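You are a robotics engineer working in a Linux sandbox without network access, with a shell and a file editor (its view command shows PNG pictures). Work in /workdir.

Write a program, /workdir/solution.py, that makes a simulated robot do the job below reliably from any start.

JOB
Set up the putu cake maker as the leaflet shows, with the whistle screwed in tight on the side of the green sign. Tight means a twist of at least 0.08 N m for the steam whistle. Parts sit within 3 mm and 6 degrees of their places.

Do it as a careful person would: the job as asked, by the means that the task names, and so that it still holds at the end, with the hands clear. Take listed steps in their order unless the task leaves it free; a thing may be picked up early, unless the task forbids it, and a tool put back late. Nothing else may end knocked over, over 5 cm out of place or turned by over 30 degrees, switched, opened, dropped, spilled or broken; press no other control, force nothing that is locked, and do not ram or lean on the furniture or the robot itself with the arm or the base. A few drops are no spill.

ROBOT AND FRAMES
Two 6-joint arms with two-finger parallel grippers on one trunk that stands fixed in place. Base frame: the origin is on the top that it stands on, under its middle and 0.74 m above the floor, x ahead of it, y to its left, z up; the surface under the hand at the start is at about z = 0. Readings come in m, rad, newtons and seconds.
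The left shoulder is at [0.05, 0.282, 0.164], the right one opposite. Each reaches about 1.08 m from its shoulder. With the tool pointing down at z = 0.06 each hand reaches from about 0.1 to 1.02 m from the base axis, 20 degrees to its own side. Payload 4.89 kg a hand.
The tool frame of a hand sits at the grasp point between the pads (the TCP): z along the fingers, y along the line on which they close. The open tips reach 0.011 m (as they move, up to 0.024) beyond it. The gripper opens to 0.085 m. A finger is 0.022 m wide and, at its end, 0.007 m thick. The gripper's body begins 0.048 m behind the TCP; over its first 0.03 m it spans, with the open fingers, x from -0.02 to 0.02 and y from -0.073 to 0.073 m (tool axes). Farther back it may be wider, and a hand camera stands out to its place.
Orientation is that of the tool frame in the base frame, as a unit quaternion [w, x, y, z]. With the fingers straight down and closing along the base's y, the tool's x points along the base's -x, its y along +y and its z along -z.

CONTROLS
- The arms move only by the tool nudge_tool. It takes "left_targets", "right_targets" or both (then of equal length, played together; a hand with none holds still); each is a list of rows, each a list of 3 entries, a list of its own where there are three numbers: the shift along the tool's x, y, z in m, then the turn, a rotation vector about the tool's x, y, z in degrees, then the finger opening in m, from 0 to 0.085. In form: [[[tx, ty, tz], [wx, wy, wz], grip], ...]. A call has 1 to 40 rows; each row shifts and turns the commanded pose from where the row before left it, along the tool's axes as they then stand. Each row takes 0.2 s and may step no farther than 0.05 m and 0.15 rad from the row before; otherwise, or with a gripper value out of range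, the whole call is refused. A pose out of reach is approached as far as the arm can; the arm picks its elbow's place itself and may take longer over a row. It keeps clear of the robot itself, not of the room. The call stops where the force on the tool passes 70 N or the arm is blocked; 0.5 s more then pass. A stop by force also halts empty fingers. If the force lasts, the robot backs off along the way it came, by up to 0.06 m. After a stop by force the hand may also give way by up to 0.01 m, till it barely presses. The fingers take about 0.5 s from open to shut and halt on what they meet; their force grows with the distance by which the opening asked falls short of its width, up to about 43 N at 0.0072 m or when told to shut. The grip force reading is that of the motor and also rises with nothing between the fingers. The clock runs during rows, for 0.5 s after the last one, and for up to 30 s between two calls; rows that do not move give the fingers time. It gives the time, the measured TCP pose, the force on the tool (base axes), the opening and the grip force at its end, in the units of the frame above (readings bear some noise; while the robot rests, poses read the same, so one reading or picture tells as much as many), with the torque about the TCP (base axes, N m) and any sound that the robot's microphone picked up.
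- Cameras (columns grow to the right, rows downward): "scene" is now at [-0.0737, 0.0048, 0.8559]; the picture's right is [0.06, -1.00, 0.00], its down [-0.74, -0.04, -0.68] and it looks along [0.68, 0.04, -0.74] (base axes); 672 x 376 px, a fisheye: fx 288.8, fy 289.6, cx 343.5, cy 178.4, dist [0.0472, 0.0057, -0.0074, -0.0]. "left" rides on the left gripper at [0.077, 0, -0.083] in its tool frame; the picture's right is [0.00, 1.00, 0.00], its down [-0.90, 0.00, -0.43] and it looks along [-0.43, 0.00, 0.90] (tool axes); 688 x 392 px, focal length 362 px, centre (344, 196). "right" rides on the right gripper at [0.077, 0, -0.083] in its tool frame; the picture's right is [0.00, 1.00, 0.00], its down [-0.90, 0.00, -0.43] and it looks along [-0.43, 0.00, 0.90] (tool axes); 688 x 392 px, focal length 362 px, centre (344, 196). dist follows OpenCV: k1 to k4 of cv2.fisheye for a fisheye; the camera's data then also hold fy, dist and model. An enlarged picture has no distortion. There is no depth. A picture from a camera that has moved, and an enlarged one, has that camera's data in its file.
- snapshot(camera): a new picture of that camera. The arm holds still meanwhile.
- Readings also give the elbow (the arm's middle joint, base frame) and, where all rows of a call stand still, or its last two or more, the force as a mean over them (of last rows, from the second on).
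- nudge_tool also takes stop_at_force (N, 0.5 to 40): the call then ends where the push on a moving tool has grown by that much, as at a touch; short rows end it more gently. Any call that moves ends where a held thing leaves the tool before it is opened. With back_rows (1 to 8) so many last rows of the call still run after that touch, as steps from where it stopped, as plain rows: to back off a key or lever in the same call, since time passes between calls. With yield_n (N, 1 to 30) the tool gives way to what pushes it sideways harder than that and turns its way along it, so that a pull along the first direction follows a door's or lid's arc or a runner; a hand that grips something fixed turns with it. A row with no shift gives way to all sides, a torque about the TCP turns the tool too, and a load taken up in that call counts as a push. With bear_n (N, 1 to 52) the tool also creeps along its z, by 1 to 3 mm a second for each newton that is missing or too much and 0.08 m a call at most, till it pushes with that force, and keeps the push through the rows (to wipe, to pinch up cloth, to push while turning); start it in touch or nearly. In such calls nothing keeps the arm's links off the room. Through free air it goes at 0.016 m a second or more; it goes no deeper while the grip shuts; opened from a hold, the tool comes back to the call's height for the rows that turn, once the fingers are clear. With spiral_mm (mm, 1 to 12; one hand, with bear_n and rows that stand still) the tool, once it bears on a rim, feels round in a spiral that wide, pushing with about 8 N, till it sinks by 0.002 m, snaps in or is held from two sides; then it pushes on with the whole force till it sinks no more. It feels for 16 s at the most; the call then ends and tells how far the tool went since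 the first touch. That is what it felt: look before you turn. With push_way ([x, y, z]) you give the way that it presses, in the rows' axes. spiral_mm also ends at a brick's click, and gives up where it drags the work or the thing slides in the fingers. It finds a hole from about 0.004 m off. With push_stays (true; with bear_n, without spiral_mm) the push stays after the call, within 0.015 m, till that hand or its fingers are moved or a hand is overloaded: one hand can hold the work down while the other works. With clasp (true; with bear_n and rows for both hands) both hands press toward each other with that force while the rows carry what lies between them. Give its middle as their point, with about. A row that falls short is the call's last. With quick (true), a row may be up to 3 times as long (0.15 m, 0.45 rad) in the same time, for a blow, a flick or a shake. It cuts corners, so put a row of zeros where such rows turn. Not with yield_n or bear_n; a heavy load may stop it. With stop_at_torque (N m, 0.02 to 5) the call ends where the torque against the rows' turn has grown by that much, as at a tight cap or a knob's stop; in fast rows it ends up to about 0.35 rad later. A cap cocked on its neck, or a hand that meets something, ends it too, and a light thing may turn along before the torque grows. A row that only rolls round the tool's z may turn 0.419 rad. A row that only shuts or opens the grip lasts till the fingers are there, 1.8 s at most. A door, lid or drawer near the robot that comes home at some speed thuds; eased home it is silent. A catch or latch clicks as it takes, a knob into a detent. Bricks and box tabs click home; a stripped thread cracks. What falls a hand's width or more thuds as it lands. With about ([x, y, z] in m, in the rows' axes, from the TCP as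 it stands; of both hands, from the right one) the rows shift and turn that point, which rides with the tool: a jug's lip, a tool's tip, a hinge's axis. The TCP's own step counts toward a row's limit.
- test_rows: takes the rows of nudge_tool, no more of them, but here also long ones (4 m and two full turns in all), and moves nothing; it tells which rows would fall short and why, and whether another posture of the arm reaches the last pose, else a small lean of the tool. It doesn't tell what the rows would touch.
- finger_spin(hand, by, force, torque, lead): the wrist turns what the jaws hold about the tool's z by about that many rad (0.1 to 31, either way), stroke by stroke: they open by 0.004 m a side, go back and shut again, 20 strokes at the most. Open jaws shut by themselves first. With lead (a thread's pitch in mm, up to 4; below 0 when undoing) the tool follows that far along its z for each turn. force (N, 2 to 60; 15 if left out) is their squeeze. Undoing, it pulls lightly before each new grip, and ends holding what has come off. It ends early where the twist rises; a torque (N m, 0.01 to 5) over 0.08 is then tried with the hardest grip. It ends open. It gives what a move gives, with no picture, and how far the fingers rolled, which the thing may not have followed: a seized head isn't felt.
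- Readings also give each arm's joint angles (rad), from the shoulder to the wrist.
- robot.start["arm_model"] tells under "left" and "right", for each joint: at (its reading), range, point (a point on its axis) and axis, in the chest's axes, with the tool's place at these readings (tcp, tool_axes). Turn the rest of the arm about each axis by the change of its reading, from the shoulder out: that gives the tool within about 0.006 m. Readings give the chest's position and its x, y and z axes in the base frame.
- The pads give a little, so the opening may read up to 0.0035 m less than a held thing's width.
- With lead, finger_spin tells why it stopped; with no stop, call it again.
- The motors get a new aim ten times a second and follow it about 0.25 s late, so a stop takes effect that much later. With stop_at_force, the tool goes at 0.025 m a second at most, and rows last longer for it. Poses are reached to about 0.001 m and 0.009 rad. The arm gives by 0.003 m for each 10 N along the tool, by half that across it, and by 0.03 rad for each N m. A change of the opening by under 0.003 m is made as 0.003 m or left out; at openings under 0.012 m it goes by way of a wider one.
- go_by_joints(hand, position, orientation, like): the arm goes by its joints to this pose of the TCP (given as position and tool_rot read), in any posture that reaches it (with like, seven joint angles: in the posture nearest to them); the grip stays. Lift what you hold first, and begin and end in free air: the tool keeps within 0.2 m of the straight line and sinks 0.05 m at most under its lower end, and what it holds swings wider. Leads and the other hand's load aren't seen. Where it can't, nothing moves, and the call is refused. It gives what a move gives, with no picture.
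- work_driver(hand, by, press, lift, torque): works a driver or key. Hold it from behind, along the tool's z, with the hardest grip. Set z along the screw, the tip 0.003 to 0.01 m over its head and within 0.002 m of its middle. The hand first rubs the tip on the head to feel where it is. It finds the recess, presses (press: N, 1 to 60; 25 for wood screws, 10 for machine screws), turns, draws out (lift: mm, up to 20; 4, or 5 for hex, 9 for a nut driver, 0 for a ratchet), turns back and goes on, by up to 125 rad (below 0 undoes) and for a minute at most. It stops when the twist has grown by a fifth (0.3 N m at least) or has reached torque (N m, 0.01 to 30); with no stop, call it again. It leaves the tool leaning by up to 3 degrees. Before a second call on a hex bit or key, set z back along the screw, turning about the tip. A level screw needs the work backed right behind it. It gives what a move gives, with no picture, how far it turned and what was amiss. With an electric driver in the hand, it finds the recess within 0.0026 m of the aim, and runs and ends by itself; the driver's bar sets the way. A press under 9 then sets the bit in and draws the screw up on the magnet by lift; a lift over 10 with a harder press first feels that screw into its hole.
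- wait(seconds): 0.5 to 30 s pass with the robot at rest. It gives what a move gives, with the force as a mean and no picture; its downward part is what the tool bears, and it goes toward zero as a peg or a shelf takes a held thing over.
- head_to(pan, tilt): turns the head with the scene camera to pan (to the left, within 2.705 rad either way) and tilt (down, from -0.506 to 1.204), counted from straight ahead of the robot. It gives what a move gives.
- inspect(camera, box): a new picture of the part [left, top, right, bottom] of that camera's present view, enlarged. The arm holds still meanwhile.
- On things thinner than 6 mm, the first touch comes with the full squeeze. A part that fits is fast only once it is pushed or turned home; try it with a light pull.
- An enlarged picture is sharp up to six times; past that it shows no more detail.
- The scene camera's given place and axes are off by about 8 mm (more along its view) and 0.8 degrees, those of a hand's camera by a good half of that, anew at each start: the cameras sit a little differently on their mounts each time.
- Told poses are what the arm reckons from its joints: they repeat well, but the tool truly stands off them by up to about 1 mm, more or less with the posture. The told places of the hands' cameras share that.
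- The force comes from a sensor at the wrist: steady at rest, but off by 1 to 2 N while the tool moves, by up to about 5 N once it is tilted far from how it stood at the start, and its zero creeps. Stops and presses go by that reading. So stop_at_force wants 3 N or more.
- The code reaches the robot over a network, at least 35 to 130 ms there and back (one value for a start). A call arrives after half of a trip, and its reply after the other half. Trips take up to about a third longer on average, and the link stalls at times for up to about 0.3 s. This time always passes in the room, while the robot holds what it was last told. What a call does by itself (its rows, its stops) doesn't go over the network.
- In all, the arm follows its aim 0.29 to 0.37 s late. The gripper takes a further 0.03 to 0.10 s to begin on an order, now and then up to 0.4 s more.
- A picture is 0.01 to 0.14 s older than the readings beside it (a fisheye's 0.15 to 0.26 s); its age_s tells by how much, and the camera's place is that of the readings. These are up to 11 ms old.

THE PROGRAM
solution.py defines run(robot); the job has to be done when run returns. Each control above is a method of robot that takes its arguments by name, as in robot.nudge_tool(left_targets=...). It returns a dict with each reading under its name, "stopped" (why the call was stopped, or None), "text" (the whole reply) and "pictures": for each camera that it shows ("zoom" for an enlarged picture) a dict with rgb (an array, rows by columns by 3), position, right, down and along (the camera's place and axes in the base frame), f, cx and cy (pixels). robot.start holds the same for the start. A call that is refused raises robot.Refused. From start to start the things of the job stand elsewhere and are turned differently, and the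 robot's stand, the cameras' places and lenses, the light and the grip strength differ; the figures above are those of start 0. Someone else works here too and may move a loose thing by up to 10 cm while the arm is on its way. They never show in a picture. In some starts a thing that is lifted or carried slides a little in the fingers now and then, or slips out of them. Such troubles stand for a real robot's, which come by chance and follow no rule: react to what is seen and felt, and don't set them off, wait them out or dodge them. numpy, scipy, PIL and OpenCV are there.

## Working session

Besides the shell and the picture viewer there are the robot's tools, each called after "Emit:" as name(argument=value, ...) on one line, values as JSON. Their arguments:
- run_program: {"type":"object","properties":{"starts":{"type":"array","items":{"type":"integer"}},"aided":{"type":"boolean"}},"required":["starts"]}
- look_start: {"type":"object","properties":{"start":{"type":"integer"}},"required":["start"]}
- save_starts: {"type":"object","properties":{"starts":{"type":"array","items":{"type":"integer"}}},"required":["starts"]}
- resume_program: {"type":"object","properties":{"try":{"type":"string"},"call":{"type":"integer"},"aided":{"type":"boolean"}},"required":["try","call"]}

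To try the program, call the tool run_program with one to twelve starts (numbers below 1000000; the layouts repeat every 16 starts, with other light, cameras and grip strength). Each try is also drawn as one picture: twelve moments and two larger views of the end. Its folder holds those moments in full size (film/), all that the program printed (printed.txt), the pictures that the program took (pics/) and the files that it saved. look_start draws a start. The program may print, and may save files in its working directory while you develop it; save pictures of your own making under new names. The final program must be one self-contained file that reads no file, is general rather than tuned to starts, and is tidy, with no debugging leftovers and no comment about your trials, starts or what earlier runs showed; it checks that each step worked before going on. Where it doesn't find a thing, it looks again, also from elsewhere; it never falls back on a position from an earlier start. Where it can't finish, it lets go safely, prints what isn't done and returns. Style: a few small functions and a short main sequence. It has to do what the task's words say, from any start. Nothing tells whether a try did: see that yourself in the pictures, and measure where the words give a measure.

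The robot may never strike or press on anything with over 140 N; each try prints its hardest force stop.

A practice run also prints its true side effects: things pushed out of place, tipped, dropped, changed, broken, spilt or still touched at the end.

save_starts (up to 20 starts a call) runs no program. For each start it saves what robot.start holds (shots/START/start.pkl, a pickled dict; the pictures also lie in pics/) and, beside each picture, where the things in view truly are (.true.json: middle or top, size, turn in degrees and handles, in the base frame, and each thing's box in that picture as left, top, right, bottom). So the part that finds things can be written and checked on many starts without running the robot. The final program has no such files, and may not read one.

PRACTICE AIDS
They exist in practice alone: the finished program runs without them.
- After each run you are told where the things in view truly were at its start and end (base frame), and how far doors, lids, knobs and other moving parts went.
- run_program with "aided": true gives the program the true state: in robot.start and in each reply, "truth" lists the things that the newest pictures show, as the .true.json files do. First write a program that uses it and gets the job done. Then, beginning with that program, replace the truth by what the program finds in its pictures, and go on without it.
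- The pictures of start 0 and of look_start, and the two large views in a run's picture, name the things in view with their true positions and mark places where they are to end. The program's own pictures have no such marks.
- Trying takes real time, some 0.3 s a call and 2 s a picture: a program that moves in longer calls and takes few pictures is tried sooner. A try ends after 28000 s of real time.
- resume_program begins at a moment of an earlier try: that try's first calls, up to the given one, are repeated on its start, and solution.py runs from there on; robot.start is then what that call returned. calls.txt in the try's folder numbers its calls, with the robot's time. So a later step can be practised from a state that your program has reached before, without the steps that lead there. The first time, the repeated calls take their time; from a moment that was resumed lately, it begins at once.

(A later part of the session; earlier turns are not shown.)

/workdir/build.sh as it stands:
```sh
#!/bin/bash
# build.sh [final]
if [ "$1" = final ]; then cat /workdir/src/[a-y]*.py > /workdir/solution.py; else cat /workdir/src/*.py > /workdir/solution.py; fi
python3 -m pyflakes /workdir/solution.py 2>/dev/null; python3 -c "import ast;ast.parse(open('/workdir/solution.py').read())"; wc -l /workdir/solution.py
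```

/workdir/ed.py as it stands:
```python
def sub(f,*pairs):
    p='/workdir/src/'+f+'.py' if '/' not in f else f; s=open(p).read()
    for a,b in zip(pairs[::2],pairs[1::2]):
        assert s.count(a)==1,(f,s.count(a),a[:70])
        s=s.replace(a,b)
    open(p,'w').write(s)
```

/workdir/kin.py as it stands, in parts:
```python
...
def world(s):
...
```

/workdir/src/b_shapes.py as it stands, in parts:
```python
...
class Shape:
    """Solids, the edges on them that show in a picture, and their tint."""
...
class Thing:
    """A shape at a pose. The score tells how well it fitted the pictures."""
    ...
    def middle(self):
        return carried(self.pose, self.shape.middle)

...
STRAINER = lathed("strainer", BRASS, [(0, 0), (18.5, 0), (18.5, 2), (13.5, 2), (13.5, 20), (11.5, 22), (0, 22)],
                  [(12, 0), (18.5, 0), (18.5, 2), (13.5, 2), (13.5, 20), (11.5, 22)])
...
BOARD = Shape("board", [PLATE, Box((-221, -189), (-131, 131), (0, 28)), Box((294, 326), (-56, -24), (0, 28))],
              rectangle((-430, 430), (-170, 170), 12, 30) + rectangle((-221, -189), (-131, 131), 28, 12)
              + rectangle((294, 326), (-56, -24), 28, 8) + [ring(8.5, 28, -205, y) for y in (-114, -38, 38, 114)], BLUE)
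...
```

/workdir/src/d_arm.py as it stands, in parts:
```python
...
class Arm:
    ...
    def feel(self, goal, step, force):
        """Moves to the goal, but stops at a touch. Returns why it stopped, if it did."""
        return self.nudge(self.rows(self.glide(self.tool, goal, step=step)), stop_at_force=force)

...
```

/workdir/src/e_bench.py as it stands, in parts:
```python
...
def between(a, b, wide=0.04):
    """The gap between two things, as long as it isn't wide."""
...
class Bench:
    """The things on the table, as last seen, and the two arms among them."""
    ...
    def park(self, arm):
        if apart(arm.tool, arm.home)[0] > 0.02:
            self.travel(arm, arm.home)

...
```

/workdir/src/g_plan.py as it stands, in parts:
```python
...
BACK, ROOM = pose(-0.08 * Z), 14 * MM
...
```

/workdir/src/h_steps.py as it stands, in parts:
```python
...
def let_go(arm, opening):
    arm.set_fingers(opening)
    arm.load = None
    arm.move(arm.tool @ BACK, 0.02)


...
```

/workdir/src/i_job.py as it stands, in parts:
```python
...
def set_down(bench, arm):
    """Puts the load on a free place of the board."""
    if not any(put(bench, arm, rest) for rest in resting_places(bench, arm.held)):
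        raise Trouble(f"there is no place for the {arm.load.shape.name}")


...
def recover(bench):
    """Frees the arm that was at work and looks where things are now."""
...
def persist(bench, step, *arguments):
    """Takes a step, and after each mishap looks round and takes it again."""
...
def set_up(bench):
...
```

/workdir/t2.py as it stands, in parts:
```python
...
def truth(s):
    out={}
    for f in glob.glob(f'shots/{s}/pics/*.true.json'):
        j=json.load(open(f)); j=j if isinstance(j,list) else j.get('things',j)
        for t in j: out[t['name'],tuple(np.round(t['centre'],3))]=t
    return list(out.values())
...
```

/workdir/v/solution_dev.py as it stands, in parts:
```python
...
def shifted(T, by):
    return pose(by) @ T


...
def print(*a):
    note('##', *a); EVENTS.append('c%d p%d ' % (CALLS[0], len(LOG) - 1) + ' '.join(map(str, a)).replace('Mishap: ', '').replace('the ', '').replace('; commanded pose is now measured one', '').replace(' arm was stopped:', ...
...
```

```bash
cd /workdir && cat > src/y_run.py <<'E'

def withdraw(bench, arm):
    """Empties the hand, on a free place or else on what lies below it, and parks the arm."""
    with suppress(*bench.troubles):
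        if arm.load:
            set_down(bench, arm)
    with suppress(*bench.troubles):
        if arm.load:
            arm.feel(shifted(arm.tool, -arm.tool[2, 3] * Z), 0.025, 4)
            let_go(arm, arm.grip + ROOM)
        bench.park(arm)


def run(robot):
    bench = Bench(robot)
    try:
        persist(bench, get_ready)
        persist(bench, survey)
        set_up(bench)
        print("The putu cake maker is set up.")
    except Defeat as reason:
        print(f"Not done: {reason}. On the lid so far: {[seat.shape.name for seat in bench.filled]}.")
    for arm in sorted(bench.arms, key=lambda arm: not arm.load):
        withdraw(bench, arm)
E
cat > e3.py <<'E'
from ed import sub
sub('e_bench','''        self.things, self.maker, self.filled = [], None, []
''','''        self.things, self.maker, self.filled, self.troubles = [], None, [], (Trouble, robot.Refused)
''')
sub('i_job','''        except (Trouble, bench.arms[0].robot.Refused) as trouble:
''','''        except bench.troubles as trouble:
''','''            with suppress(Trouble):
                recover(bench)
''','''            with suppress(*bench.troubles):
                recover(bench)
''')
E
python3 e3.py; ./build.sh; export OMP_NUM_THREADS=1; (python3 kin.py 4 14 10 0 1 2 3 5 > k0.txt 2>&1 &); python3 kin.py 6 7 8 9 11 12 13 15 > k1.txt 2>&1; sleep 20; cat k0.txt k1.txt | cut -c1-400
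```

```text
1582 /workdir/solution.py
4 bR(4/4)>0 lR(0/0)>0 wR(0/14)>14>0 nR(0/0)>0 nR(0/0)>0 nL(0/0)>0 nR(60/32)>30 sR(0/0)>0 sR(0/0)>0 sL(0/0)>0 sL(0/0)>0 mR(0/29)>29 mR(0/0)>0 mR(0/0)>0 mR(0/0)>0 cpu 43 sim 374
14 bR(3/3)>0 lR(0/0)>0 wR(0/14)>14>0 nR(0/0)>0 nR(0/14)>14 nR(48/33)>14 nL(60/17)>45 sR(0/0)>0 sL(0/14) REST>14 sR(0/0)>0 sL(0/0)>0 sL(0/0)>0 mR(0/29)>29 mR(0/0)>0 mR(0/0)>0 mR(0/14)>14 cpu 57 sim 427
10 bR(0/0)>0 lR(0/0)>0 wR(0/14)>14>0 nR(0/0)>0 nR(5/5)>0 nR(0/0)>0 nL(0/0)>0 sL(0/0)>0 sL(0/0)>0 sR(0/0)>0 sR(0/0)>0 mR(0/0)>0 mR(0/14)>14 mR(0/0)>0 mR(0/0)>0 cpu 45 sim 368
0 bR(0/0)>0 lR(4/4)>0 wR(0/14)>14>0 nL(0/0)>0 nL(0/0)>0 nR(0/0)>0 nL(0/0)>0 sL(0/0)>0 sL(0/0)>0 sL(0/0)>0 sL(39/9)>30 mR(0/0)>0 mR(0/29)>29 mR(0/0)>0 mR(0/0)>0 cpu 44 sim 377
1 bR(0/0)>0 lR(0/0)>0 wR(0/14)>14>0 nR(0/0)>0 nR(0/0)>0 nR(0/0)>0 nR(60/31)>29 sR(0/0)>0 sR(0/0)>0 sR(0/0)>0 sR(0/0)>0 mR(0/0)>0 mR(0/14)>14 mR(0/0)>0 mR(0/0)>0 cpu 44 sim 353
2 lR(0/0)>0 wR(0/14)>14>0 nR(0/0)>0 nR(0/0)>0 nL(0/0)>0 nL(0/0)>0 sR(0/0)>0 sL(0/0)>0 sL(0/0)>0 sR(0/0)>0 mR(0/29)>29 mR(0/0)>0 mR(0/0)>0 mR(89/60)>29 cpu 42 sim 370
3 lR(0/0)>0 wR(0/14)>14>0 nL(0/0)>0 nR(0/0)>0 nL(0/0)>0 nR(60/31)>29 sL(0/0)>0 sR(0/0)>0 sL(0/0)>0 sL(0/0)>0 mR(0/0)>0 mR(0/0)>0 mR(0/14)>14 mR(0/0)>0 cpu 34 sim 383
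5 bR(0/0)>0 lR(0/0)>0 wR(0/14)>14>0 nL(0/0)>0 nR(5/5)>0 nR(0/0)>0 nL(0/0)>0 sL(0/0)>0 sL(0/0)>0 sR(0/0)>0 sL(0/0)>0 mR(0/14)>14 mR(0/0)>0 mR(0/14)>14 mR(0/14)>14 cpu 27 sim 378
6 lR(4/4)>0 wR(0/14)>14>0 nR(0/0)>0 nR(0/0)>0 nR(0/0)>0 nR(0/0)>0 sL(0/0)>0 sR(0/0)>0 sL(0/0)>0 sL(0/0)>0 mR(0/14)>14 mR(0/0)>0 mR(0/14)>14 mR(0/0)>0 cpu 35 sim 365
7 lR(0/0)>0 wR(0/14)>14>0 nR(0/0)>0 nL(0/0)>0 nL(0/0)>0 nR(0/14)>15 sL(0/0)>0 sL(0/0)>0 sL(0/0)>0 [there is no way to grip a strainer.] 
   FAILED: there is no way to grip a strainer cpu 185 sim 251
8 lR(0/0)>0 wR(0/14)>14>0 nL(0/0)>0 nR(0/0)>0 nL(0/0)>0 nL(0/0)>0 sL(0/0)>0 sL(0/14) REST>14 sR(0/0)>0 sL(0/0)>0 sL(0/0)>0 mR(0/0)>0 mR(0/14)>14 mR(0/14)>14 mR(0/0)>0 cpu 23 sim 413
9 lR(0/0)>0 wR(0/14)>14>0 nL(0/0)>0 nL(0/0)>0 nL(0/14)>14 nL(0/0)>0 sR(0/14) REST>14 sR(0/0)>0 sL(0/0)>0 sL(0/0)>0 sL(0/0)>0 mR(0/0)>0 mR(0/0)>0 mR(0/29)>29 mR(0/14)>14 cpu 27 sim 404
11 lR(0/0)>0 wR(0/14)>14>0 nL(0/0)>0 nL(0/0)>0 nL(0/0)>0 nR(0/0)>0 sL(0/0)>0 sL(0/0)>0 sL(0/0)>0 sL(0/0)>0 mR(0/29)>29 mR(0/0)>0 mR(0/0)>0 mR(0/0)>0 cpu 29 sim 360
12 bR(0/0)>0 lR(0/0)>0 wR(0/14)>14>0 nL(0/0)>0 nL(0/14)>14 nL(0/0)>0 nL(0/0)>0 sR(0/0)>0 sL(0/0)>0 sL(0/0)>0 sL(0/14) REST>14 sR(0/0)>0 mR(0/14)>14 mR(0/0)>0 mR(0/0)>0 mR(0/0)>0 cpu 27 sim 420
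13 lR(0/0)>0 wR(0/14)>14>0 nL(0/0)>0 nL(0/14)>14 nL(0/0)>0 nL(61/16)>44 sL(0/0)>0 sL(0/0)>0 sL(0/14) REST>14 sR(0/0)>0 sL(0/0)>0 mR(0/14)>14 mR(0/0)>0 mR(0/14)>14 mR(90/60)>29 cpu 44 sim 409
15 bR(0/0)>0 lR(3/3)>0 wR(0/14)>14>0 nR(0/0)>0 nL(0/0)>0 nL(0/0)>0 nR(60/31)>30 sR(0/0)>0 sL(0/0)>0 sL(0/0)>0 sL(30/26)>29 mR(0/0)>0 mR(0/29)>30 mR(0/0)>0 mR(0/0)>0 cpu 36 sim 379
```

```bash
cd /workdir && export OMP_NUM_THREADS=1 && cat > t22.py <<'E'
from kin import *
w=world(7)
print([t['name'] for t in truth(7) if 'board' in t['name']])
for t in w:
    if t.shape is STRAINER: print(t.middle.round(3), sorted((round(between(t,o)*1e3),o.shape.name) for o in [Thing(Shape('stands',BOARD.solids[1:]),x.pose) if x.shape is BOARD else x for x in w] if o is not t)[:2])
E
python3 t22.py; sed -i 's/^DROPS, MAXDROPS.*/DROPS, MAXDROPS, SEED, MAXEVENTS, MAXTIME = {}, 0, 0, 9, 4000/' src/z_debug.py; ./build.sh
```

```text
[]
[0.24  0.159 0.023] [(40, 'boiler'), (40, 'leaflet')]
[0.338 0.257 0.023] [(40, 'boiler'), (40, 'leaflet')]
[0.402 0.064 0.023] [(-14, 'stands'), (39, 'nozzle')]
[0.469 0.273 0.023] [(40, 'boiler'), (40, 'leaflet')]
1582 /workdir/solution.py
```

Emit:
run_program(starts=[4,14,10,7,1,2,12,13], aided=true)

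```text
start 4: the program ran to its end; ended at 731 s after 343 calls; force stops 0; side effects: none; picture: runs/028_start4/film.png
truly, at the start (base frame, m): putu boiler middle [0.165, -0.199, 0.049], turned 5.0 degrees; boiler lid middle [0.437, -0.151, 0.03], turned -89.0 degrees; steam nozzle middle [0.17, 0.071, 0.032], turned -43.0 degrees; brass strainer middle [0.229, 0.191, 0.023], turned 37.0 degrees; putu bamboo mould middle [0.23, -0.411, 0.042], turned -4.0 degrees; steam nozzle middle [0.329, 0.227, 0.032], turned -147.0 degrees; brass strainer middle [0.371, 0.09, 0.023], turned 141.0 degrees; putu bamboo mould middle [0.356, -0.443, 0.042], turned -91.0 degrees; steam nozzle middle [0.33, -0.03, 0.032], turned -7.0 degrees; brass strainer middle [0.36, 0.159, 0.023], turned 15.0 degrees; putu bamboo mould middle [0.343, -0.355, 0.042], turned 27.0 degrees; steam nozzle middle [0.496, 0.057, 0.027], turned 48.0 degrees; brass strainer middle [0.46, 0.196, 0.023], turned 119.0 degrees; putu bamboo mould middle [0.32, -0.516, 0.042], turned -72.0 degrees; steam whistle middle [0.307, -0.463, 0.049], turned -89.0 degrees; blue work board middle [0.342, -0.152, 0.014], turned -89.0 degrees
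truly, at the end (base frame, m): putu boiler middle [0.208, -0.162, 0.05], turned 4.0 degrees; boiler lid middle [0.208, -0.162, 0.095], turned 4.0 degrees; steam nozzle middle [0.102, -0.17, 0.096], turned -39.0 degrees; brass strainer middle [0.165, -0.166, 0.115], turned 24.0 degrees; putu bamboo mould middle [0.103, -0.17, 0.136], turned 19.0 degrees; steam nozzle middle [0.251, -0.159, 0.096], turned -143.0 degrees; brass strainer middle [0.103, -0.169, 0.115], turned -125.0 degrees; putu bamboo mould middle [0.252, -0.159, 0.136], turned -87.0 degrees; steam nozzle middle [0.164, -0.166, 0.096], turned -48.0 degrees; brass strainer middle [0.251, -0.159, 0.115], turned 17.0 degrees; putu bamboo mould middle [0.165, -0.166, 0.136], turned 31.0 degrees; putu bamboo mould middle [0.312, -0.155, 0.136], turned -52.0 degrees; steam whistle middle [0.211, -0.202, 0.111], turned -110.0 degrees; blue work board middle [0.342, -0.152, 0.014], turned -89.0 degrees
    ~~~~~~^^^^^^^
  File "solution.py", line 1454, in set_up
    persist(bench, review)
    ~~~~~~~^^^^^^^^^^^^^^^
  File "solution.py", line 1427, in persist
    return step(bench, *arguments)
  File "solution.py", line 1516, in g
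    r = f(*a, **k)
  File "solution.py", line 1406, in review
    bench.set_filled(others + [seat] * sits(bench, arm, mould, seat))
                              ~~~~~~~^~~~~~~~~~~~~~~~~~~~~~~~~~~~~~~
TypeError: can't multiply sequence by non-int of type 'numpy.bool'

c19 p2 no camera gets a view.; c267 p64 maker is no longer where it was.
real 1384 s, cpu 176 s, sim 730 s, calls 343, pictures 81

start 14: the program ran to its end; ended at 966 s after 427 calls; force stops 0; side effects: none; picture: runs/028_start14/film.png
truly, at the start (base frame, m): putu boiler middle [0.129, -0.192, 0.047], turned -5.0 degrees; boiler lid middle [0.428, -0.037, 0.03], turned -91.0 degrees; steam nozzle middle [0.26, 0.327, 0.032], turned 89.0 degrees; putu bamboo mould middle [0.205, -0.308, 0.042], turned -136.0 degrees; steam nozzle middle [0.296, 0.169, 0.034], turned -91.0 degrees; brass strainer middle [0.377, 0.31, 0.023], turned -31.0 degrees; putu bamboo mould middle [0.305, -0.444, 0.042], turned -138.0 degrees; steam nozzle middle [0.385, 0.129, 0.029], turned -167.0 degrees; brass strainer middle [0.303, 0.242, 0.023], turned -23.0 degrees; putu bamboo mould middle [0.341, -0.321, 0.042], turned -127.0 degrees; steam nozzle middle [0.492, 0.179, 0.027], turned 50.0 degrees; brass strainer middle [0.482, 0.256, 0.023], turned 97.0 degrees; putu bamboo mould middle [0.428, -0.29, 0.042], turned -163.0 degrees; steam whistle middle [0.29, -0.346, 0.049], turned -91.0 degrees; blue work board middle [0.333, -0.036, 0.014], turned -91.0 degrees; putu cake maker leaflet middle [0.625, 0.215, 0.133], turned -90.0 degrees
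truly, at the end (base frame, m): putu boiler middle [0.182, -0.18, 0.05], turned -5.0 degrees; boiler lid middle [0.181, -0.179, 0.095], turned -5.0 degrees; steam nozzle middle [0.137, -0.175, 0.096], turned -39.0 degrees; putu bamboo mould middle [0.077, -0.171, 0.136], turned -81.0 degrees; steam nozzle middle [0.076, -0.17, 0.096], turned -95.0 degrees; brass strainer middle [0.137, -0.175, 0.115], turned -129.0 degrees; putu bamboo mould middle [0.287, -0.188, 0.136], turned -142.0 degrees; steam nozzle middle [0.225, -0.183, 0.096], turned -6.0 degrees; brass strainer middle [0.076, -0.171, 0.115], turned -40.0 degrees; putu bamboo mould middle [0.138, -0.175, 0.136], turned -133.0 degrees; putu bamboo mould middle [0.224, -0.183, 0.136], turned -169.0 degrees; steam whistle middle [0.178, -0.219, 0.111], turned -64.0 degrees; blue work board middle [0.333, -0.036, 0.014], turned -91.0 degrees
    ~~~~~~^^^^^^^
  File "solution.py", line 1454, in set_up
    persist(bench, review)
    ~~~~~~~^^^^^^^^^^^^^^^
  File "solution.py", line 1427, in persist
    return step(bench, *arguments)
  File "solution.py", line 1516, in g
    r = f(*a, **k)
  File "solution.py", line 1406, in review
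    bench.set_filled(others + [seat] * sits(bench, arm, mould, seat))
                              ~~~~~~~^~~~~~~~~~~~~~~~~~~~~~~~~~~~~~~
TypeError: can't multiply sequence by non-int of type 'numpy.bool'

c69 p24 boiler is no longer where it was.; c244 p58 strainer doesn't go in.; c263 p61 strainer doesn't go in.; c282 p64 strainer doesn't go in.; c304 p68 strainer doesn't go in.
real 1713 s, cpu 199 s, sim 966 s, calls 427, pictures 93

start 10: the program ran to its end; ended at 693 s after 318 calls; force stops 0; side effects: none; picture: runs/028_start10/film.png
truly, at the start (base frame, m): putu boiler middle [0.224, -0.198, 0.05], turned -84.0 degrees; boiler lid middle [0.419, -0.218, 0.03], turned 96.0 degrees; steam nozzle middle [0.233, 0.032, 0.032], turned 67.0 degrees; brass strainer middle [0.188, 0.141, 0.023], turned -139.0 degrees; steam nozzle middle [0.463, -0.035, 0.033], turned 143.0 degrees; brass strainer middle [0.321, 0.089, 0.023], turned -4.0 degrees; steam nozzle middle [0.386, 0.06, 0.032], turned -116.0 degrees; brass strainer middle [0.38, 0.129, 0.023], turned 63.0 degrees; putu bamboo mould middle [0.468, -0.529, 0.042], turned 1.0 degrees; steam nozzle middle [0.458, 0.155, 0.032], turned -173.0 degrees; brass strainer middle [0.301, 0.152, 0.023], turned -151.0 degrees; putu bamboo mould middle [0.456, -0.45, 0.042], turned 87.0 degrees; putu cake maker leaflet middle [0.635, 0.01, 0.133], turned -90.0 degrees; blue work board middle [0.343, -0.217, 0.014], turned -89.0 degrees
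truly, at the end (base frame, m): putu boiler middle [0.275, -0.188, 0.05], turned -84.0 degrees; boiler lid middle [0.275, -0.188, 0.095], turned -84.0 degrees; steam nozzle middle [0.263, -0.083, 0.096], turned 73.0 degrees; brass strainer middle [0.286, -0.293, 0.115], turned -137.0 degrees; putu bamboo mould middle [0.27, -0.144, 0.136], turned -157.0 degrees; steam nozzle middle [0.27, -0.145, 0.096], turned -147.0 degrees; brass strainer middle [0.263, -0.083, 0.115], turned 2.0 degrees; putu bamboo mould middle [0.286, -0.293, 0.136], turned -177.0 degrees; steam nozzle middle [0.279, -0.232, 0.096], turned -156.0 degrees; brass strainer middle [0.27, -0.144, 0.115], turned 55.0 degrees; putu bamboo mould middle [0.28, -0.231, 0.136], turned 6.0 degrees; steam nozzle middle [0.285, -0.293, 0.096], turned 149.0 degrees; brass strainer middle [0.279, -0.231, 0.115], turned -143.0 degrees; putu bamboo mould middle [0.264, -0.083, 0.136], turned 93.0 degrees; steam whistle middle [0.235, -0.192, 0.111], turned -77.0 degrees; blue work board middle [0.343, -0.217, 0.014], turned -89.0 degrees
    ~~~~~~^^^^^^^
  File "solution.py", line 1454, in set_up
    persist(bench, review)
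    ~~~~~~~^^^^^^^^^^^^^^^
  File "solution.py", line 1427, in persist
    return step(bench, *arguments)
  File "solution.py", line 1516, in g
    r = f(*a, **k)
  File "solution.py", line 1406, in review
    bench.set_filled(others + [seat] * sits(bench, arm, mould, seat))
                              ~~~~~~~^~~~~~~~~~~~~~~~~~~~~~~~~~~~~~~
TypeError: can't multiply sequence by non-int of type 'numpy.bool'

c49 p20 boiler is no longer where it was.
real 1259 s, cpu 151 s, sim 692 s, calls 318, pictures 73

start 7: the program ran to its end; ended at 797 s after 375 calls; force stops 0; side effects: none; picture: runs/028_start7/film.png
truly, at the start (base frame, m): putu boiler middle [0.228, -0.073, 0.05], turned -73.0 degrees; boiler lid middle [0.489, -0.172, 0.03], turned 7.0 degrees; steam nozzle middle [0.185, 0.272, 0.032], turned -108.0 degrees; brass strainer middle [0.24, 0.159, 0.023], turned -133.0 degrees; putu bamboo mould middle [0.17, -0.309, 0.042], turned -107.0 degrees; steam nozzle middle [0.468, 0.153, 0.032], turned -149.0 degrees; brass strainer middle [0.338, 0.257, 0.023], turned 104.0 degrees; putu bamboo mould middle [0.345, -0.461, 0.042], turned -61.0 degrees; steam nozzle middle [0.423, -0.048, 0.032], turned 118.0 degrees; brass strainer middle [0.402, 0.064, 0.023], turned -177.0 degrees; putu bamboo mould middle [0.458, -0.374, 0.042], turned 142.0 degrees; steam nozzle middle [0.474, 0.074, 0.032], turned 91.0 degrees; brass strainer middle [0.469, 0.273, 0.023], turned -158.0 degrees; putu bamboo mould middle [0.39, -0.388, 0.042], turned -162.0 degrees; steam whistle middle [0.284, -0.411, 0.049], turned -91.0 degrees; putu cake maker leaflet middle [0.631, 0.149, 0.133], turned -90.0 degrees
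truly, at the end (base frame, m): putu boiler middle [0.223, -0.076, 0.05], turned -78.0 degrees; boiler lid middle [0.224, -0.076, 0.095], turned -78.0 degrees; steam nozzle middle [0.245, -0.179, 0.096], turned 39.0 degrees; brass strainer middle [0.245, -0.179, 0.115], turned -79.0 degrees; putu bamboo mould middle [0.202, 0.028, 0.136], turned -154.0 degrees; steam nozzle middle [0.233, -0.118, 0.096], turned 179.0 degrees; brass strainer middle [0.214, -0.033, 0.115], turned 167.0 degrees; putu bamboo mould middle [0.245, -0.179, 0.136], turned -95.0 degrees; steam nozzle middle [0.202, 0.028, 0.096], turned 116.0 degrees; brass strainer middle [0.201, 0.027, 0.115], turned 92.0 degrees; putu bamboo mould middle [0.232, -0.118, 0.136], turned 139.0 degrees; steam nozzle middle [0.214, -0.032, 0.096], turned 148.0 degrees; brass strainer middle [0.232, -0.119, 0.115], turned -161.0 degrees; putu bamboo mould middle [0.214, -0.032, 0.136], turned 165.0 degrees; steam whistle middle [0.185, -0.084, 0.111], turned -91.0 degrees; blue work board middle [0.33, -0.102, 0.014], turned -91.0 degrees
    ~~~~~~^^^^^^^
  File "solution.py", line 1454, in set_up
    persist(bench, review)
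    ~~~~~~~^^^^^^^^^^^^^^^
  File "solution.py", line 1427, in persist
    return step(bench, *arguments)
  File "solution.py", line 1516, in g
    r = f(*a, **k)
  File "solution.py", line 1406, in review
    bench.set_filled(others + [seat] * sits(bench, arm, mould, seat))
                              ~~~~~~~^~~~~~~~~~~~~~~~~~~~~~~~~~~~~~~
TypeError: can't multiply sequence by non-int of type 'numpy.bool'

c93 p31 whistle doesn't sit.; c246 p60 fingers missed strainer.
real 1370 s, cpu 159 s, sim 797 s, calls 375, pictures 87

start 1: the program ran to its end; ended at 766 s after 351 calls; force stops 0; side effects: none; picture: runs/028_start1/film.png
truly, at the start (base frame, m): putu boiler middle [0.275, -0.23, 0.05], turned -90.0 degrees; boiler lid middle [0.43, -0.23, 0.03], turned -90.0 degrees; steam nozzle middle [0.249, 0.126, 0.032], turned 145.0 degrees; brass strainer middle [0.173, -0.016, 0.023], turned -180.0 degrees; steam nozzle middle [0.296, 0.011, 0.032], turned -142.0 degrees; brass strainer middle [0.348, 0.151, 0.023], turned -174.0 degrees; steam nozzle middle [0.372, -0.025, 0.034], turned -90.0 degrees; brass strainer middle [0.319, 0.089, 0.023], turned -47.0 degrees; putu bamboo mould middle [0.375, -0.416, 0.042], turned -117.0 degrees; steam nozzle middle [0.442, 0.02, 0.027], turned -65.0 degrees; brass strainer middle [0.427, 0.146, 0.023], turned 121.0 degrees; putu bamboo mould middle [0.472, -0.519, 0.042], turned -167.0 degrees; putu cake maker leaflet middle [0.627, -0.018, 0.133], turned -89.0 degrees; blue work board middle [0.335, -0.23, 0.014], turned -90.0 degrees
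truly, at the end (base frame, m): putu boiler middle [0.298, -0.221, 0.05], turned -90.0 degrees; boiler lid middle [0.298, -0.22, 0.095], turned -90.0 degrees; steam nozzle middle [0.297, -0.264, 0.096], turned 100.0 degrees; brass strainer middle [0.297, -0.114, 0.115], turned -179.0 degrees; putu bamboo mould middle [0.297, -0.177, 0.136], turned -88.0 degrees; steam nozzle middle [0.297, -0.176, 0.096], turned -82.0 degrees; brass strainer middle [0.296, -0.263, 0.115], turned -171.0 degrees; putu bamboo mould middle [0.297, -0.263, 0.136], turned -19.0 degrees; steam nozzle middle [0.297, -0.114, 0.096], turned -103.0 degrees; brass strainer middle [0.297, -0.176, 0.115], turned -46.0 degrees; putu bamboo mould middle [0.297, -0.113, 0.136], turned -103.0 degrees; steam nozzle middle [0.297, -0.326, 0.096], turned 131.0 degrees; brass strainer middle [0.297, -0.326, 0.115], turned 123.0 degrees; putu bamboo mould middle [0.297, -0.326, 0.136], turned -122.0 degrees; steam whistle middle [0.258, -0.22, 0.111], turned -59.0 degrees; blue work board middle [0.335, -0.23, 0.014], turned -90.0 degrees
    ~~~~~~^^^^^^^
  File "solution.py", line 1454, in set_up
    persist(bench, review)
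    ~~~~~~~^^^^^^^^^^^^^^^
  File "solution.py", line 1427, in persist
    return step(bench, *arguments)
  File "solution.py", line 1516, in g
    r = f(*a, **k)
  File "solution.py", line 1406, in review
    bench.set_filled(others + [seat] * sits(bench, arm, mould, seat))
                              ~~~~~~~^~~~~~~~~~~~~~~~~~~~~~~~~~~~~~~
TypeError: can't multiply sequence by non-int of type 'numpy.bool'

c50 p21 boiler is no longer where it was.; c64 p27 boiler is no longer where it was.; c76 p31 boiler is no longer where it was.
real 1354 s, cpu 190 s, sim 766 s, calls 351, pictures 87

start 2: the program ran to its end; ended at 668 s after 303 calls; force stops 0; side effects: none; picture: runs/028_start2/film.png
truly, at the start (base frame, m): putu boiler middle [0.249, -0.168, 0.05], turned 108.0 degrees; boiler lid middle [0.43, -0.105, 0.03], turned -91.0 degrees; steam nozzle middle [0.175, 0.117, 0.032], turned -117.0 degrees; brass strainer middle [0.232, 0.268, 0.023], turned 9.0 degrees; putu bamboo mould middle [0.204, -0.388, 0.042], turned 12.0 degrees; steam nozzle middle [0.299, 0.102, 0.034], turned -91.0 degrees; brass strainer middle [0.301, 0.187, 0.023], turned -91.0 degrees; putu bamboo mould middle [0.428, -0.412, 0.042], turned -84.0 degrees; steam nozzle middle [0.463, 0.232, 0.032], turned 71.0 degrees; brass strainer middle [0.366, 0.138, 0.023], turned -124.0 degrees; putu bamboo mould middle [0.548, -0.348, 0.018], turned 91.0 degrees; steam nozzle middle [0.336, 0.255, 0.032], turned -167.0 degrees; brass strainer middle [0.495, 0.087, 0.023], turned 142.0 degrees; putu bamboo mould middle [0.348, -0.442, 0.042], turned 32.0 degrees; steam whistle middle [0.29, -0.412, 0.049], turned -91.0 degrees; putu cake maker leaflet middle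 [0.635, 0.16, 0.133], turned -90.0 degrees
truly, at the end (base frame, m): putu boiler middle [0.249, -0.168, 0.05], turned 108.0 degrees; boiler lid middle [0.249, -0.167, 0.095], turned 108.0 degrees; steam nozzle middle [0.263, -0.209, 0.096], turned -174.0 degrees; brass strainer middle [0.216, -0.066, 0.115], turned -31.0 degrees; putu bamboo mould middle [0.282, -0.268, 0.136], turned 0.0 degrees; steam nozzle middle [0.281, -0.268, 0.096], turned -88.0 degrees; brass strainer middle [0.235, -0.125, 0.115], turned -87.0 degrees; putu bamboo mould middle [0.235, -0.126, 0.136], turned -81.0 degrees; steam nozzle middle [0.216, -0.066, 0.096], turned 38.0 degrees; brass strainer middle [0.263, -0.209, 0.115], turned -31.0 degrees; putu bamboo mould middle [0.215, -0.066, 0.136], turned -57.0 degrees; steam nozzle middle [0.236, -0.126, 0.096], turned 166.0 degrees; brass strainer middle [0.282, -0.268, 0.115], turned 148.0 degrees; putu bamboo mould middle [0.263, -0.209, 0.136], turned 5.0 degrees; steam whistle middle [0.287, -0.155, 0.111], turned -85.0 degrees; blue work board middle [0.335, -0.103, 0.014], turned -91.0 degrees
    ~~~~~~^^^^^^^
  File "solution.py", line 1454, in set_up
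    persist(bench, review)
    ~~~~~~~^^^^^^^^^^^^^^^
  File "solution.py", line 1427, in persist
    return step(bench, *arguments)
  File "solution.py", line 1516, in g
    r = f(*a, **k)
  File "solution.py", line 1406, in review
    bench.set_filled(others + [seat] * sits(bench, arm, mould, seat))
                              ~~~~~~~^~~~~~~~~~~~~~~~~~~~~~~~~~~~~~~
TypeError: can't multiply sequence by non-int of type 'numpy.bool'


real 1195 s, cpu 153 s, sim 668 s, calls 303, pictures 70

start 12: the program ran to its end; ended at 778 s after 376 calls; force stops 0; side effects: none; picture: runs/028_start12/film.png
truly, at the start (base frame, m): putu boiler middle [0.167, -0.044, 0.05], turned 82.0 degrees; boiler lid middle [0.43, -0.03, 0.03], turned -90.0 degrees; brass strainer middle [0.212, 0.222, 0.023], turned 135.0 degrees; putu bamboo mould middle [0.273, -0.254, 0.042], turned 9.0 degrees; steam nozzle middle [0.296, 0.175, 0.034], turned -90.0 degrees; brass strainer middle [0.402, 0.284, 0.023], turned -37.0 degrees; putu bamboo mould middle [0.372, -0.408, 0.042], turned 177.0 degrees; steam nozzle middle [0.488, 0.242, 0.032], turned 164.0 degrees; brass strainer middle [0.391, 0.211, 0.023], turned 108.0 degrees; putu bamboo mould middle [0.391, -0.271, 0.042], turned -81.0 degrees; steam nozzle middle [0.498, 0.335, 0.032], turned 14.0 degrees; brass strainer middle [0.339, 0.344, 0.023], turned -72.0 degrees; putu bamboo mould middle [0.477, -0.305, 0.042], turned -170.0 degrees; steam whistle middle [0.295, -0.34, 0.049], turned -90.0 degrees; blue work board middle [0.335, -0.03, 0.014], turned -90.0 degrees; putu cake maker leaflet middle [0.635, 0.21, 0.133], turned -90.0 degrees
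truly, at the end (base frame, m): putu boiler middle [0.202, -0.045, 0.05], turned 81.0 degrees; boiler lid middle [0.201, -0.045, 0.095], turned 81.0 degrees; steam nozzle middle [0.194, -0.088, 0.096], turned 142.0 degrees; brass strainer middle [0.184, -0.149, 0.115], turned -141.0 degrees; putu bamboo mould middle [0.184, -0.15, 0.136], turned 2.0 degrees; steam nozzle middle [0.184, -0.15, 0.096], turned -97.0 degrees; brass strainer middle [0.208, -0.001, 0.115], turned -28.0 degrees; putu bamboo mould middle [0.217, 0.06, 0.136], turned -148.0 degrees; steam nozzle middle [0.208, -0.001, 0.096], turned 110.0 degrees; brass strainer middle [0.193, -0.089, 0.115], turned 16.0 degrees; putu bamboo mould middle [0.193, -0.089, 0.136], turned -45.0 degrees; steam nozzle middle [0.218, 0.06, 0.096], turned 50.0 degrees; brass strainer middle [0.217, 0.06, 0.115], turned 24.0 degrees; putu bamboo mould middle [0.208, -0.001, 0.136], turned -163.0 degrees; steam whistle middle [0.241, -0.051, 0.111], turned -98.0 degrees; blue work board middle [0.335, -0.03, 0.014], turned -90.0 degrees
    ~~~~~~^^^^^^^
  File "solution.py", line 1454, in set_up
    persist(bench, review)
    ~~~~~~~^^^^^^^^^^^^^^^
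  File "solution.py", line 1427, in persist
    return step(bench, *arguments)
  File "solution.py", line 1516, in g
    r = f(*a, **k)
  File "solution.py", line 1406, in review
    bench.set_filled(others + [seat] * sits(bench, arm, mould, seat))
                              ~~~~~~~^~~~~~~~~~~~~~~~~~~~~~~~~~~~~~~
TypeError: can't multiply sequence by non-int of type 'numpy.bool'

c73 p27 fingers missed lid.
real 1431 s, cpu 159 s, sim 778 s, calls 376, pictures 86

start 13: the program ran to its end; ended at 604 s after 301 calls; force stops 0; side effects: none; picture: runs/028_start13/film.png
truly, at the start (base frame, m): putu boiler middle [0.226, -0.059, 0.05], turned -121.0 degrees; boiler lid middle [0.43, -0.03, 0.03], turned -90.0 degrees; steam nozzle middle [0.22, 0.175, 0.034], turned -90.0 degrees; putu bamboo mould middle [0.216, -0.303, 0.042], turned -128.0 degrees; steam nozzle middle [0.297, 0.356, 0.032], turned -91.0 degrees; brass strainer middle [0.49, 0.267, 0.023], turned -15.0 degrees; putu bamboo mould middle [0.298, -0.424, 0.042], turned 147.0 degrees; steam nozzle middle [0.487, 0.334, 0.032], turned -75.0 degrees; brass strainer middle [0.375, 0.231, 0.023], turned -176.0 degrees; putu bamboo mould middle [0.393, -0.347, 0.042], turned 132.0 degrees; steam nozzle middle [0.324, 0.132, 0.027], turned -120.0 degrees; brass strainer middle [0.493, 0.185, 0.023], turned 7.0 degrees; putu bamboo mould middle [0.546, -0.404, 0.019], turned -97.0 degrees; steam whistle middle [0.295, -0.34, 0.049], turned -90.0 degrees; blue work board middle [0.335, -0.03, 0.014], turned -90.0 degrees; putu cake maker leaflet middle [0.629, 0.178, 0.133], turned -89.0 degrees
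truly, at the end (base frame, m): putu boiler middle [0.226, -0.059, 0.05], turned -121.0 degrees; boiler lid middle [0.226, -0.058, 0.095], turned -121.0 degrees; steam nozzle middle [0.22, 0.175, 0.034], turned -90.0 degrees; brass strainer middle [0.211, 0.315, 0.023], turned -85.0 degrees; putu bamboo mould middle [0.216, -0.303, 0.042], turned -128.0 degrees; steam nozzle middle [0.297, 0.356, 0.032], turned -91.0 degrees; brass strainer middle [0.49, 0.267, 0.023], turned -15.0 degrees; putu bamboo mould middle [0.298, -0.424, 0.042], turned 147.0 degrees; steam nozzle middle [0.487, 0.334, 0.032], turned -75.0 degrees; brass strainer middle [0.375, 0.231, 0.023], turned -176.0 degrees; putu bamboo mould middle [0.393, -0.347, 0.042], turned 132.0 degrees; steam nozzle middle [0.324, 0.132, 0.027], turned -120.0 degrees; brass strainer middle [0.493, 0.185, 0.023], turned 7.0 degrees; putu bamboo mould middle [0.546, -0.404, 0.019], turned -97.0 degrees; steam whistle middle [0.098, -0.131, 0.009], turned 101.0 degrees
truly, parts that move: noodle crank turns from 0 (shut) to 360 (open) degrees: 0 at the start, 0 to 0 on the way, 0 at the end
c103 p38 whistle doesn't sit.; c199 p92 there is no way to grip a whistle.; c210 p97 there is no way to grip a whistle.; c225 p104 there is no way to grip a whistle.; c238 p109 there is no way to grip a whistle.; c255 p116 there is no way to grip a whistle.; c269 p122 there is no way to grip a whistle.; c285 p128 there is no way to grip a whistle.; c299 p136 Not done: there is no way to grip a whistle. On lid so far: [].
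real 1178 s, cpu 336 s, sim 604 s, calls 301, pictures 137
```

```bash
cd /workdir; grep -A14 -m1 "== fill whistle" runs/028_start13/log.txt | cut -c1-260; echo; grep -A26 -m1 "== fill whistle" runs/028_start7/log.txt | cut -c1-260
```

```text
c84 t162 p34 ======== fill whistle
c87 t165 p35 identify [ 302. -344.   16.] -> whistle [ 295.5 -339.9   48.2] tilt 1 yaw 0.0 score 0.34 err [ 0.5  0.1 -0.8] (true tilt 0)
c87 t165 p35 recheck True whistle [ 295.3 -340.2   48.3] tilt 0 yaw 0.0 score 0.43 moved [5.6 3.1 2.2] 5.9 deg err [ 0.3 -0.2 -0.7] (true tilt 0)
c90 t170 p36 identify [ 300. -340.   19.] -> whistle [ 297.8 -339.9   46.6] tilt 5 yaw -0.1 score 0.39 err [ 2.8  0.1 -2.4] (true tilt 0)
c90 t170 p36 recheck True whistle [ 295.5 -340.    48. ] tilt 0 yaw 0.0 score 0.42 moved [ 0.3  0.4 -0.3] 0.4 deg err [ 0.5 -0.  -1. ] (true tilt 0)
c92 t175 p36 reached right lean 15 grasp [ 2.6  0.7 57. ] slant 15 w 0.019
c94 t178 p36 took whistle grip 18.9 -> 18.9
c97 t182 p37 recheck True maker [226.7 -58.4  61.7] tilt 0 yaw -121.0 score 0.58 moved [-0.1  0.3 -0. ] 0.2 deg err [ 0.6 -0.5 -0.8] (true tilt 0)
c97 t182 p37 load whistle [193.8 -38.5 148.5] tilt 1 yaw -15.8 score 0.34 slid [-2.9 -0.5  4.5] 0.8 deg err [ 1.8 -0.5 -5.5] (true tilt 0)
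c100 t188 p37    feel went [-0.7 -0.6 -9.4] short of goal [-0.3 -0.2  8.9] [-0.6 -0.5  1. ]
c102 t190 p37 put whistle  [  0. -40.  -9.] [-0.5 -0.   3.9]
c103 t190 p38 recheck True maker [226.4 -58.9  61.7] tilt 0 yaw -121.0 score 0.61 moved [-0.2 -0.5  0. ] 0.2 deg err [ 0.4 -0.9 -0.8] (true tilt 0)
c103 t190 p38 identify [197. -39.  84.] -> whistle [163.2 -44.2 114.2] tilt 1 yaw -0.0 score 0.00 err [ 68.2  77.8 105.2] (true tilt 87)
c103 t190 p38 recheck False whistle [191.9 -38.1 114. ] tilt 0 yaw -15.8 score 0.00 moved [0. 0. 0.] 0.0 deg err [ 96.9  83.9 105. ] (true tilt 87)
c103 t190 p38 sits False [-0.1  0.3  3.8] 0.2 deg

c73 t144 p27 ======== fill whistle
c76 t148 p28 identify [ 290. -412.   23.] -> whistle [ 283.8 -411.1   50. ] tilt 0 yaw 0.0 score 0.31 err [-0.2 -0.1  1. ] (true tilt 0)
c76 t148 p28 recheck True whistle [ 283.7 -411.2   49.1] tilt 1 yaw -0.1 score 0.37 moved [ 5.1  1.7 -3.9] 6.2 deg err [-0.3 -0.2  0.1] (true tilt 0)
c79 t153 p29 recheck True whistle [ 285.2 -410.4   48. ] tilt 2 yaw -0.1 score 0.54 moved [ 3.1  1.5 -1.1] 3.3 deg err [ 1.2  0.6 -1. ] (true tilt 0)
c81 t157 p29 reached right lean 13 grasp [ 2.7  0.  57. ] slant 15 w 0.019
c83 t160 p29 took whistle grip 18.8 -> 18.8
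c86 t164 p30 recheck True maker [229.1 -73.2  62. ] tilt 0 yaw -72.9 score 0.60 moved [ 0.5  0.3 -0.3] 0.6 deg err [ 0.3 -0.1 -0.5] (true tilt 0)
c86 t164 p30 load whistle [190.5 -84.9 155.5] tilt 2 yaw 1.6 score 0.34 slid [ 1.6 -0.  -1.3] 2.4 deg err [ 0.5 -0.9  1.5] (true tilt 2)
c89 t169 p30    feel went [-0.2 -0.2 -3.8] short of goal [-0.2 -0.  14.4] [-0.8  0.5  1.4]
c90 t178 p30    nudge_tool stopped: stopped in row 1 (right hand): it sank and bears again, or is held from two sides; the commanded pose is now the measured one [-0.4, 0.6, 0.8] [0.0, 0.05, -0.01]
c90 t178 p30    wiggle went [-7.5 -1.1 -5.5] short of goal right joints allow a turn about the tool's z of: [2.269, -3.665] the right tool went since the first touch: [-0.0073, -0.0012, -0.0051] stopped in row 1 (right hand): it sank and bears again, or is hel
c92 t181 p30 put whistle  [  0. -40.  -9.] [-7.7 -2.2  3.9]
c93 t181 p31 recheck False maker [229.1 -73.2  62. ] tilt 0 yaw -72.9 score 0.15 moved [0. 0. 0.] 0.0 deg err [ 6.3  3.9 -0.5] (true tilt 0)
c93 t181 p31 recheck True whistle [184.5 -85.9 113.6] tilt 0 yaw 1.6 score 0.48 moved [ 1.3  1.3 -1. ] 1.5 deg err [ 0.5  0.1 -0.4] (true tilt 0)
c93 t181 p31 sits False [-6.6 -1.1  2.9] 0.6 deg
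c93 t181 p31 fill raised the whistle doesn't sit
c93 t181 p31 ## Mishap: the whistle doesn't sit.
c100 t194 p32 find again maker
c105 t202 p33 large maker [223.7 -76.9  61.6] tilt 1 yaw -77.8 score 0.58 err [ 0.4 -0.2 -0.9] (true tilt 0)
c111 t212 p35 identify [172.  60.  91.] -> nozzle [192.2  48.8 110.2] tilt 1 yaw -0.0 score 0.03 err [   7.2 -223.2   78.2] (true tilt 0)
c112 t212 p36 identify [ 233. -221.   91.] -> nozzle [ 207.6 -208.2  110.3] tilt 2 yaw -0.0 score 0.03 err [-215.4 -160.2   78.3] (true tilt 0)
c112 t212 p36 scanned [193. -85.   0.] mmmmnnnnssssw
c112 t212 p36 ======== fill whistle
c117 t229 p37 recheck True maker [223.5 -77.7  61.8] tilt 0 yaw -78.0 score 0.64 moved [ 0.2 -0.4  0.1] 1.0 deg err [ 0.7 -0.6 -0.7] (true tilt 0)
c117 t229 p37 recheck True whistle [184.6 -86.1 113. ] tilt 1 yaw -3.0 score 0.50 moved [-0.1 -0.5 -0.6] 4.6 deg err [ 0.6 -0.1 -1. ] (true tilt 0)
c117 t229 p37 sits True [-0.  -0.2  2.5] 0.5 deg
c120 t232 p38 recheck True maker [223.5 -78.   61.9] tilt 0 yaw -78.2 score 0.58 moved [-0.  -0.3  0.1] 0.3 deg err [ 0.6 -0.9 -0.6] (true tilt 0)
```

```bash
cd /workdir && for s in 1 10 14; do echo "--- $s"; grep -E "boiler|reached|Mishap|find again" runs/028_start$s/log.txt | head -22 | cut -c1-200; done
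```

```text
--- 1
c19 t21 p2 large boiler [ 275.7 -230.    48.9] tilt 1 yaw 89.8 score 0.56 err [ 0.7  0.  -1.1] (true tilt 0)
c45 t68 p20     boiler [ 275.7 -230.    48.9] tilt 1 yaw 89.8 score 0.56
c50 t98 p21 recheck False boiler [ 275.7 -230.    48.9] tilt 1 yaw 89.8 score 0.34 moved [0. 0. 0.] 0.0 deg err [ 0.7  0.  -1.1] (true tilt 0)
c50 t98 p21 reach_for raised the boiler is no longer where it was
c50 t98 p21 ## Mishap: the boiler is no longer where it was.
c64 t128 p27 recheck False boiler [ 275.7 -230.    48.9] tilt 1 yaw 89.8 score 0.31 moved [0. 0. 0.] 0.0 deg err [ 0.7  0.  -1.1] (true tilt 0)
c64 t128 p27 reach_for raised the boiler is no longer where it was
c64 t128 p27 ## Mishap: the boiler is no longer where it was.
c76 t156 p31 recheck False boiler [ 275.7 -230.    48.9] tilt 1 yaw 89.8 score 0.28 moved [0. 0. 0.] 0.0 deg err [ 0.7  0.  -1.1] (true tilt 0)
c76 t156 p31 reach_for raised the boiler is no longer where it was
c76 t156 p31 ## Mishap: the boiler is no longer where it was.
c89 t184 p36 recheck True boiler [ 275.1 -231.    49.6] tilt 0 yaw 90.0 score 0.37 moved [-0.8 -1.2  0.7] 0.4 deg err [ 0.1 -1.  -0.4] (true tilt 0)
c91 t188 p36 reached right lean 0 grasp [-0.  53.8  2.3] slant 0 w 0.0025
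c105 t207 p40 measure boiler [ 299.8 -220.8   48.6] tilt 0 yaw -90.3 score 0.37 err [ 0.8  0.2 -1.4] (true tilt 0)
c110 t217 p41 reached right lean 0 grasp [-0.   4.  28.2] slant 0 w 0.022
c129 t247 p45 reached right lean 15 grasp [ 2.6 -0.7 57. ] slant 15 w 0.019
c156 t372 p50 reached right lean 1 grasp [-0.  -0.  44.7] slant 0 w 0.045
c173 t406 p53 reached right lean 1 grasp [-0.   0.  44.7] slant 0 w 0.045
c189 t438 p56 reached right lean 1 grasp [-0.   0.  44.7] slant 0 w 0.045
c207 t482 p59 reached left lean 31 grasp [-5.5  0.  43.2] slant 30 w 0.045
c225 t521 p62 reached right lean 0 grasp [-0.   0.  29.4] slant 0 w 0.027
c241 t548 p65 reached right lean 1 grasp [-0.   0.  29.4] slant 0 w 0.027
--- 10
c19 t21 p2 large boiler [ 226.1 -199.1   48.1] tilt 1 yaw 95.9 score 0.53 err [ 2.1 -1.1 -1.9] (true tilt 0)
c44 t62 p19     boiler [ 226.1 -199.1   48.1] tilt 1 yaw 95.9 score 0.53
c49 t102 p20 recheck False boiler [ 226.1 -199.1   48.1] tilt 1 yaw 95.9 score 0.31 moved [0. 0. 0.] 0.0 deg err [ 2.1 -1.1 -1.9] (true tilt 0)
c49 t102 p20 reach_for raised the boiler is no longer where it was
c49 t102 p20 ## Mishap: the boiler is no longer where it was.
c60 t122 p23 recheck True boiler [ 224.3 -199.8   47.4] tilt 1 yaw 95.8 score 0.35 moved [-1.2 -0.9 -0.7] 1.0 deg err [ 0.3 -1.8 -2.6] (true tilt 0)
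c62 t126 p23 reached right lean 1 grasp [ -0.  -53.8   2.3] slant 0 w 0.0025
c76 t145 p27 measure boiler [ 276.4 -188.6   49.2] tilt 0 yaw -84.3 score 0.35 err [ 1.4 -0.6 -0.8] (true tilt 0)
c81 t159 p28 reached right lean 0 grasp [-0.   4.  28.2] slant 0 w 0.022
c97 t190 p31 reached right lean 0 grasp [-0.   0.  57.4] slant 0 w 0.019
c124 t314 p36 reached right lean 1 grasp [-0.   0.  44.7] slant 0 w 0.045
c140 t341 p39 reached right lean 8 grasp [-0.   0.  44.7] slant 0 w 0.045
c156 t374 p42 reached right lean 1 grasp [-0.   0.  44.7] slant 0 w 0.045
c174 t413 p45 reached left lean 1 grasp [-0.   0.  44.7] slant 0 w 0.045
c190 t444 p48 reached left lean 0 grasp [-0.   0.  29.4] slant 0 w 0.027
c206 t471 p51 reached left lean 0 grasp [-0.   0.  29.4] slant 0 w 0.027
c224 t508 p54 reached right lean 0 grasp [-0.   0.  29.4] slant 0 w 0.027
c240 t540 p57 reached right lean 1 grasp [-0.   0.  29.4] slant 0 w 0.027
c256 t570 p60 reached right lean 0 grasp [-0.   0.  49.9] slant 0 w 0.038
c272 t603 p63 reached right lean 15 grasp [ 1.2 -0.3 49.7] slant 15 w 0.038
c288 t634 p66 reached right lean 1 grasp [-0.   0.  49.9] slant 0 w 0.038
c304 t666 p69 reached right lean 1 grasp [-0.   0.  49.9] slant 0 w 0.038
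--- 14
c19 t22 p2 large boiler [ 127.6 -191.7   46.4] tilt 4 yaw 175.0 score 0.60 err [-1.4  0.3 -0.6] (true tilt 4)
c44 t72 p19     boiler [ 127.6 -191.7   46.4] tilt 4 yaw 175.0 score 0.60
c49 t96 p20 recheck True boiler [ 127.7 -192.    46.9] tilt 4 yaw 175.1 score 0.50 moved [-0.1 -0.2  0.5] 0.3 deg err [-1.3 -0.  -0.1] (true tilt 4)
c51 t100 p20 reached right lean 4 grasp [ -0.  -53.8   2.3] slant 0 w 0.0025
c69 t128 p24 measure raised the boiler is no longer where it was
c69 t128 p24 fill raised the boiler is no longer where it was
c69 t128 p24 ## Mishap: the boiler is no longer where it was.
c74 t134 p25 find again boiler
c77 t137 p26 large boiler [ 183.  -177.9   48.8] tilt 1 yaw -6.1 score 0.72 err [-1.   1.1 -1.2] (true tilt 0)
c84 t144 p29 measure boiler [ 183.1 -178.2   48.2] tilt 1 yaw -6.0 score 0.50 err [-0.9  0.8 -1.8] (true tilt 0)
c89 t155 p30 reached right lean 0 grasp [ 0.   4.  28.2] slant 0 w 0.022
c108 t190 p34 reached right lean 12 grasp [ 2.6  0.7 57. ] slant 15 w 0.019
c135 t326 p39 reached right lean 1 grasp [-0.   0.  44.7] slant 0 w 0.045
c151 t363 p42 reached right lean 15 grasp [-0.7 -2.7 44.3] slant 15 w 0.045
c181 t467 p48 reached right lean 31 grasp [-6.5 -1.7 45.4] slant 30 w 0.045
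c199 t507 p51 reached left lean 16 grasp [-7.7  0.  41.5] slant 45 w 0.045
c217 t550 p54 reached right lean 0 grasp [-0.   0.  29.4] slant 0 w 0.027
c235 t586 p57 reached left lean 0 grasp [-0.   0.  29.4] slant 0 w 0.027
c244 t606 p58 ## Mishap: the strainer doesn't go in.
c263 t640 p61 ## Mishap: the strainer doesn't go in.
c282 t674 p64 ## Mishap: the strainer doesn't go in.
c304 t714 p68 ## Mishap: the strainer doesn't go in.
```

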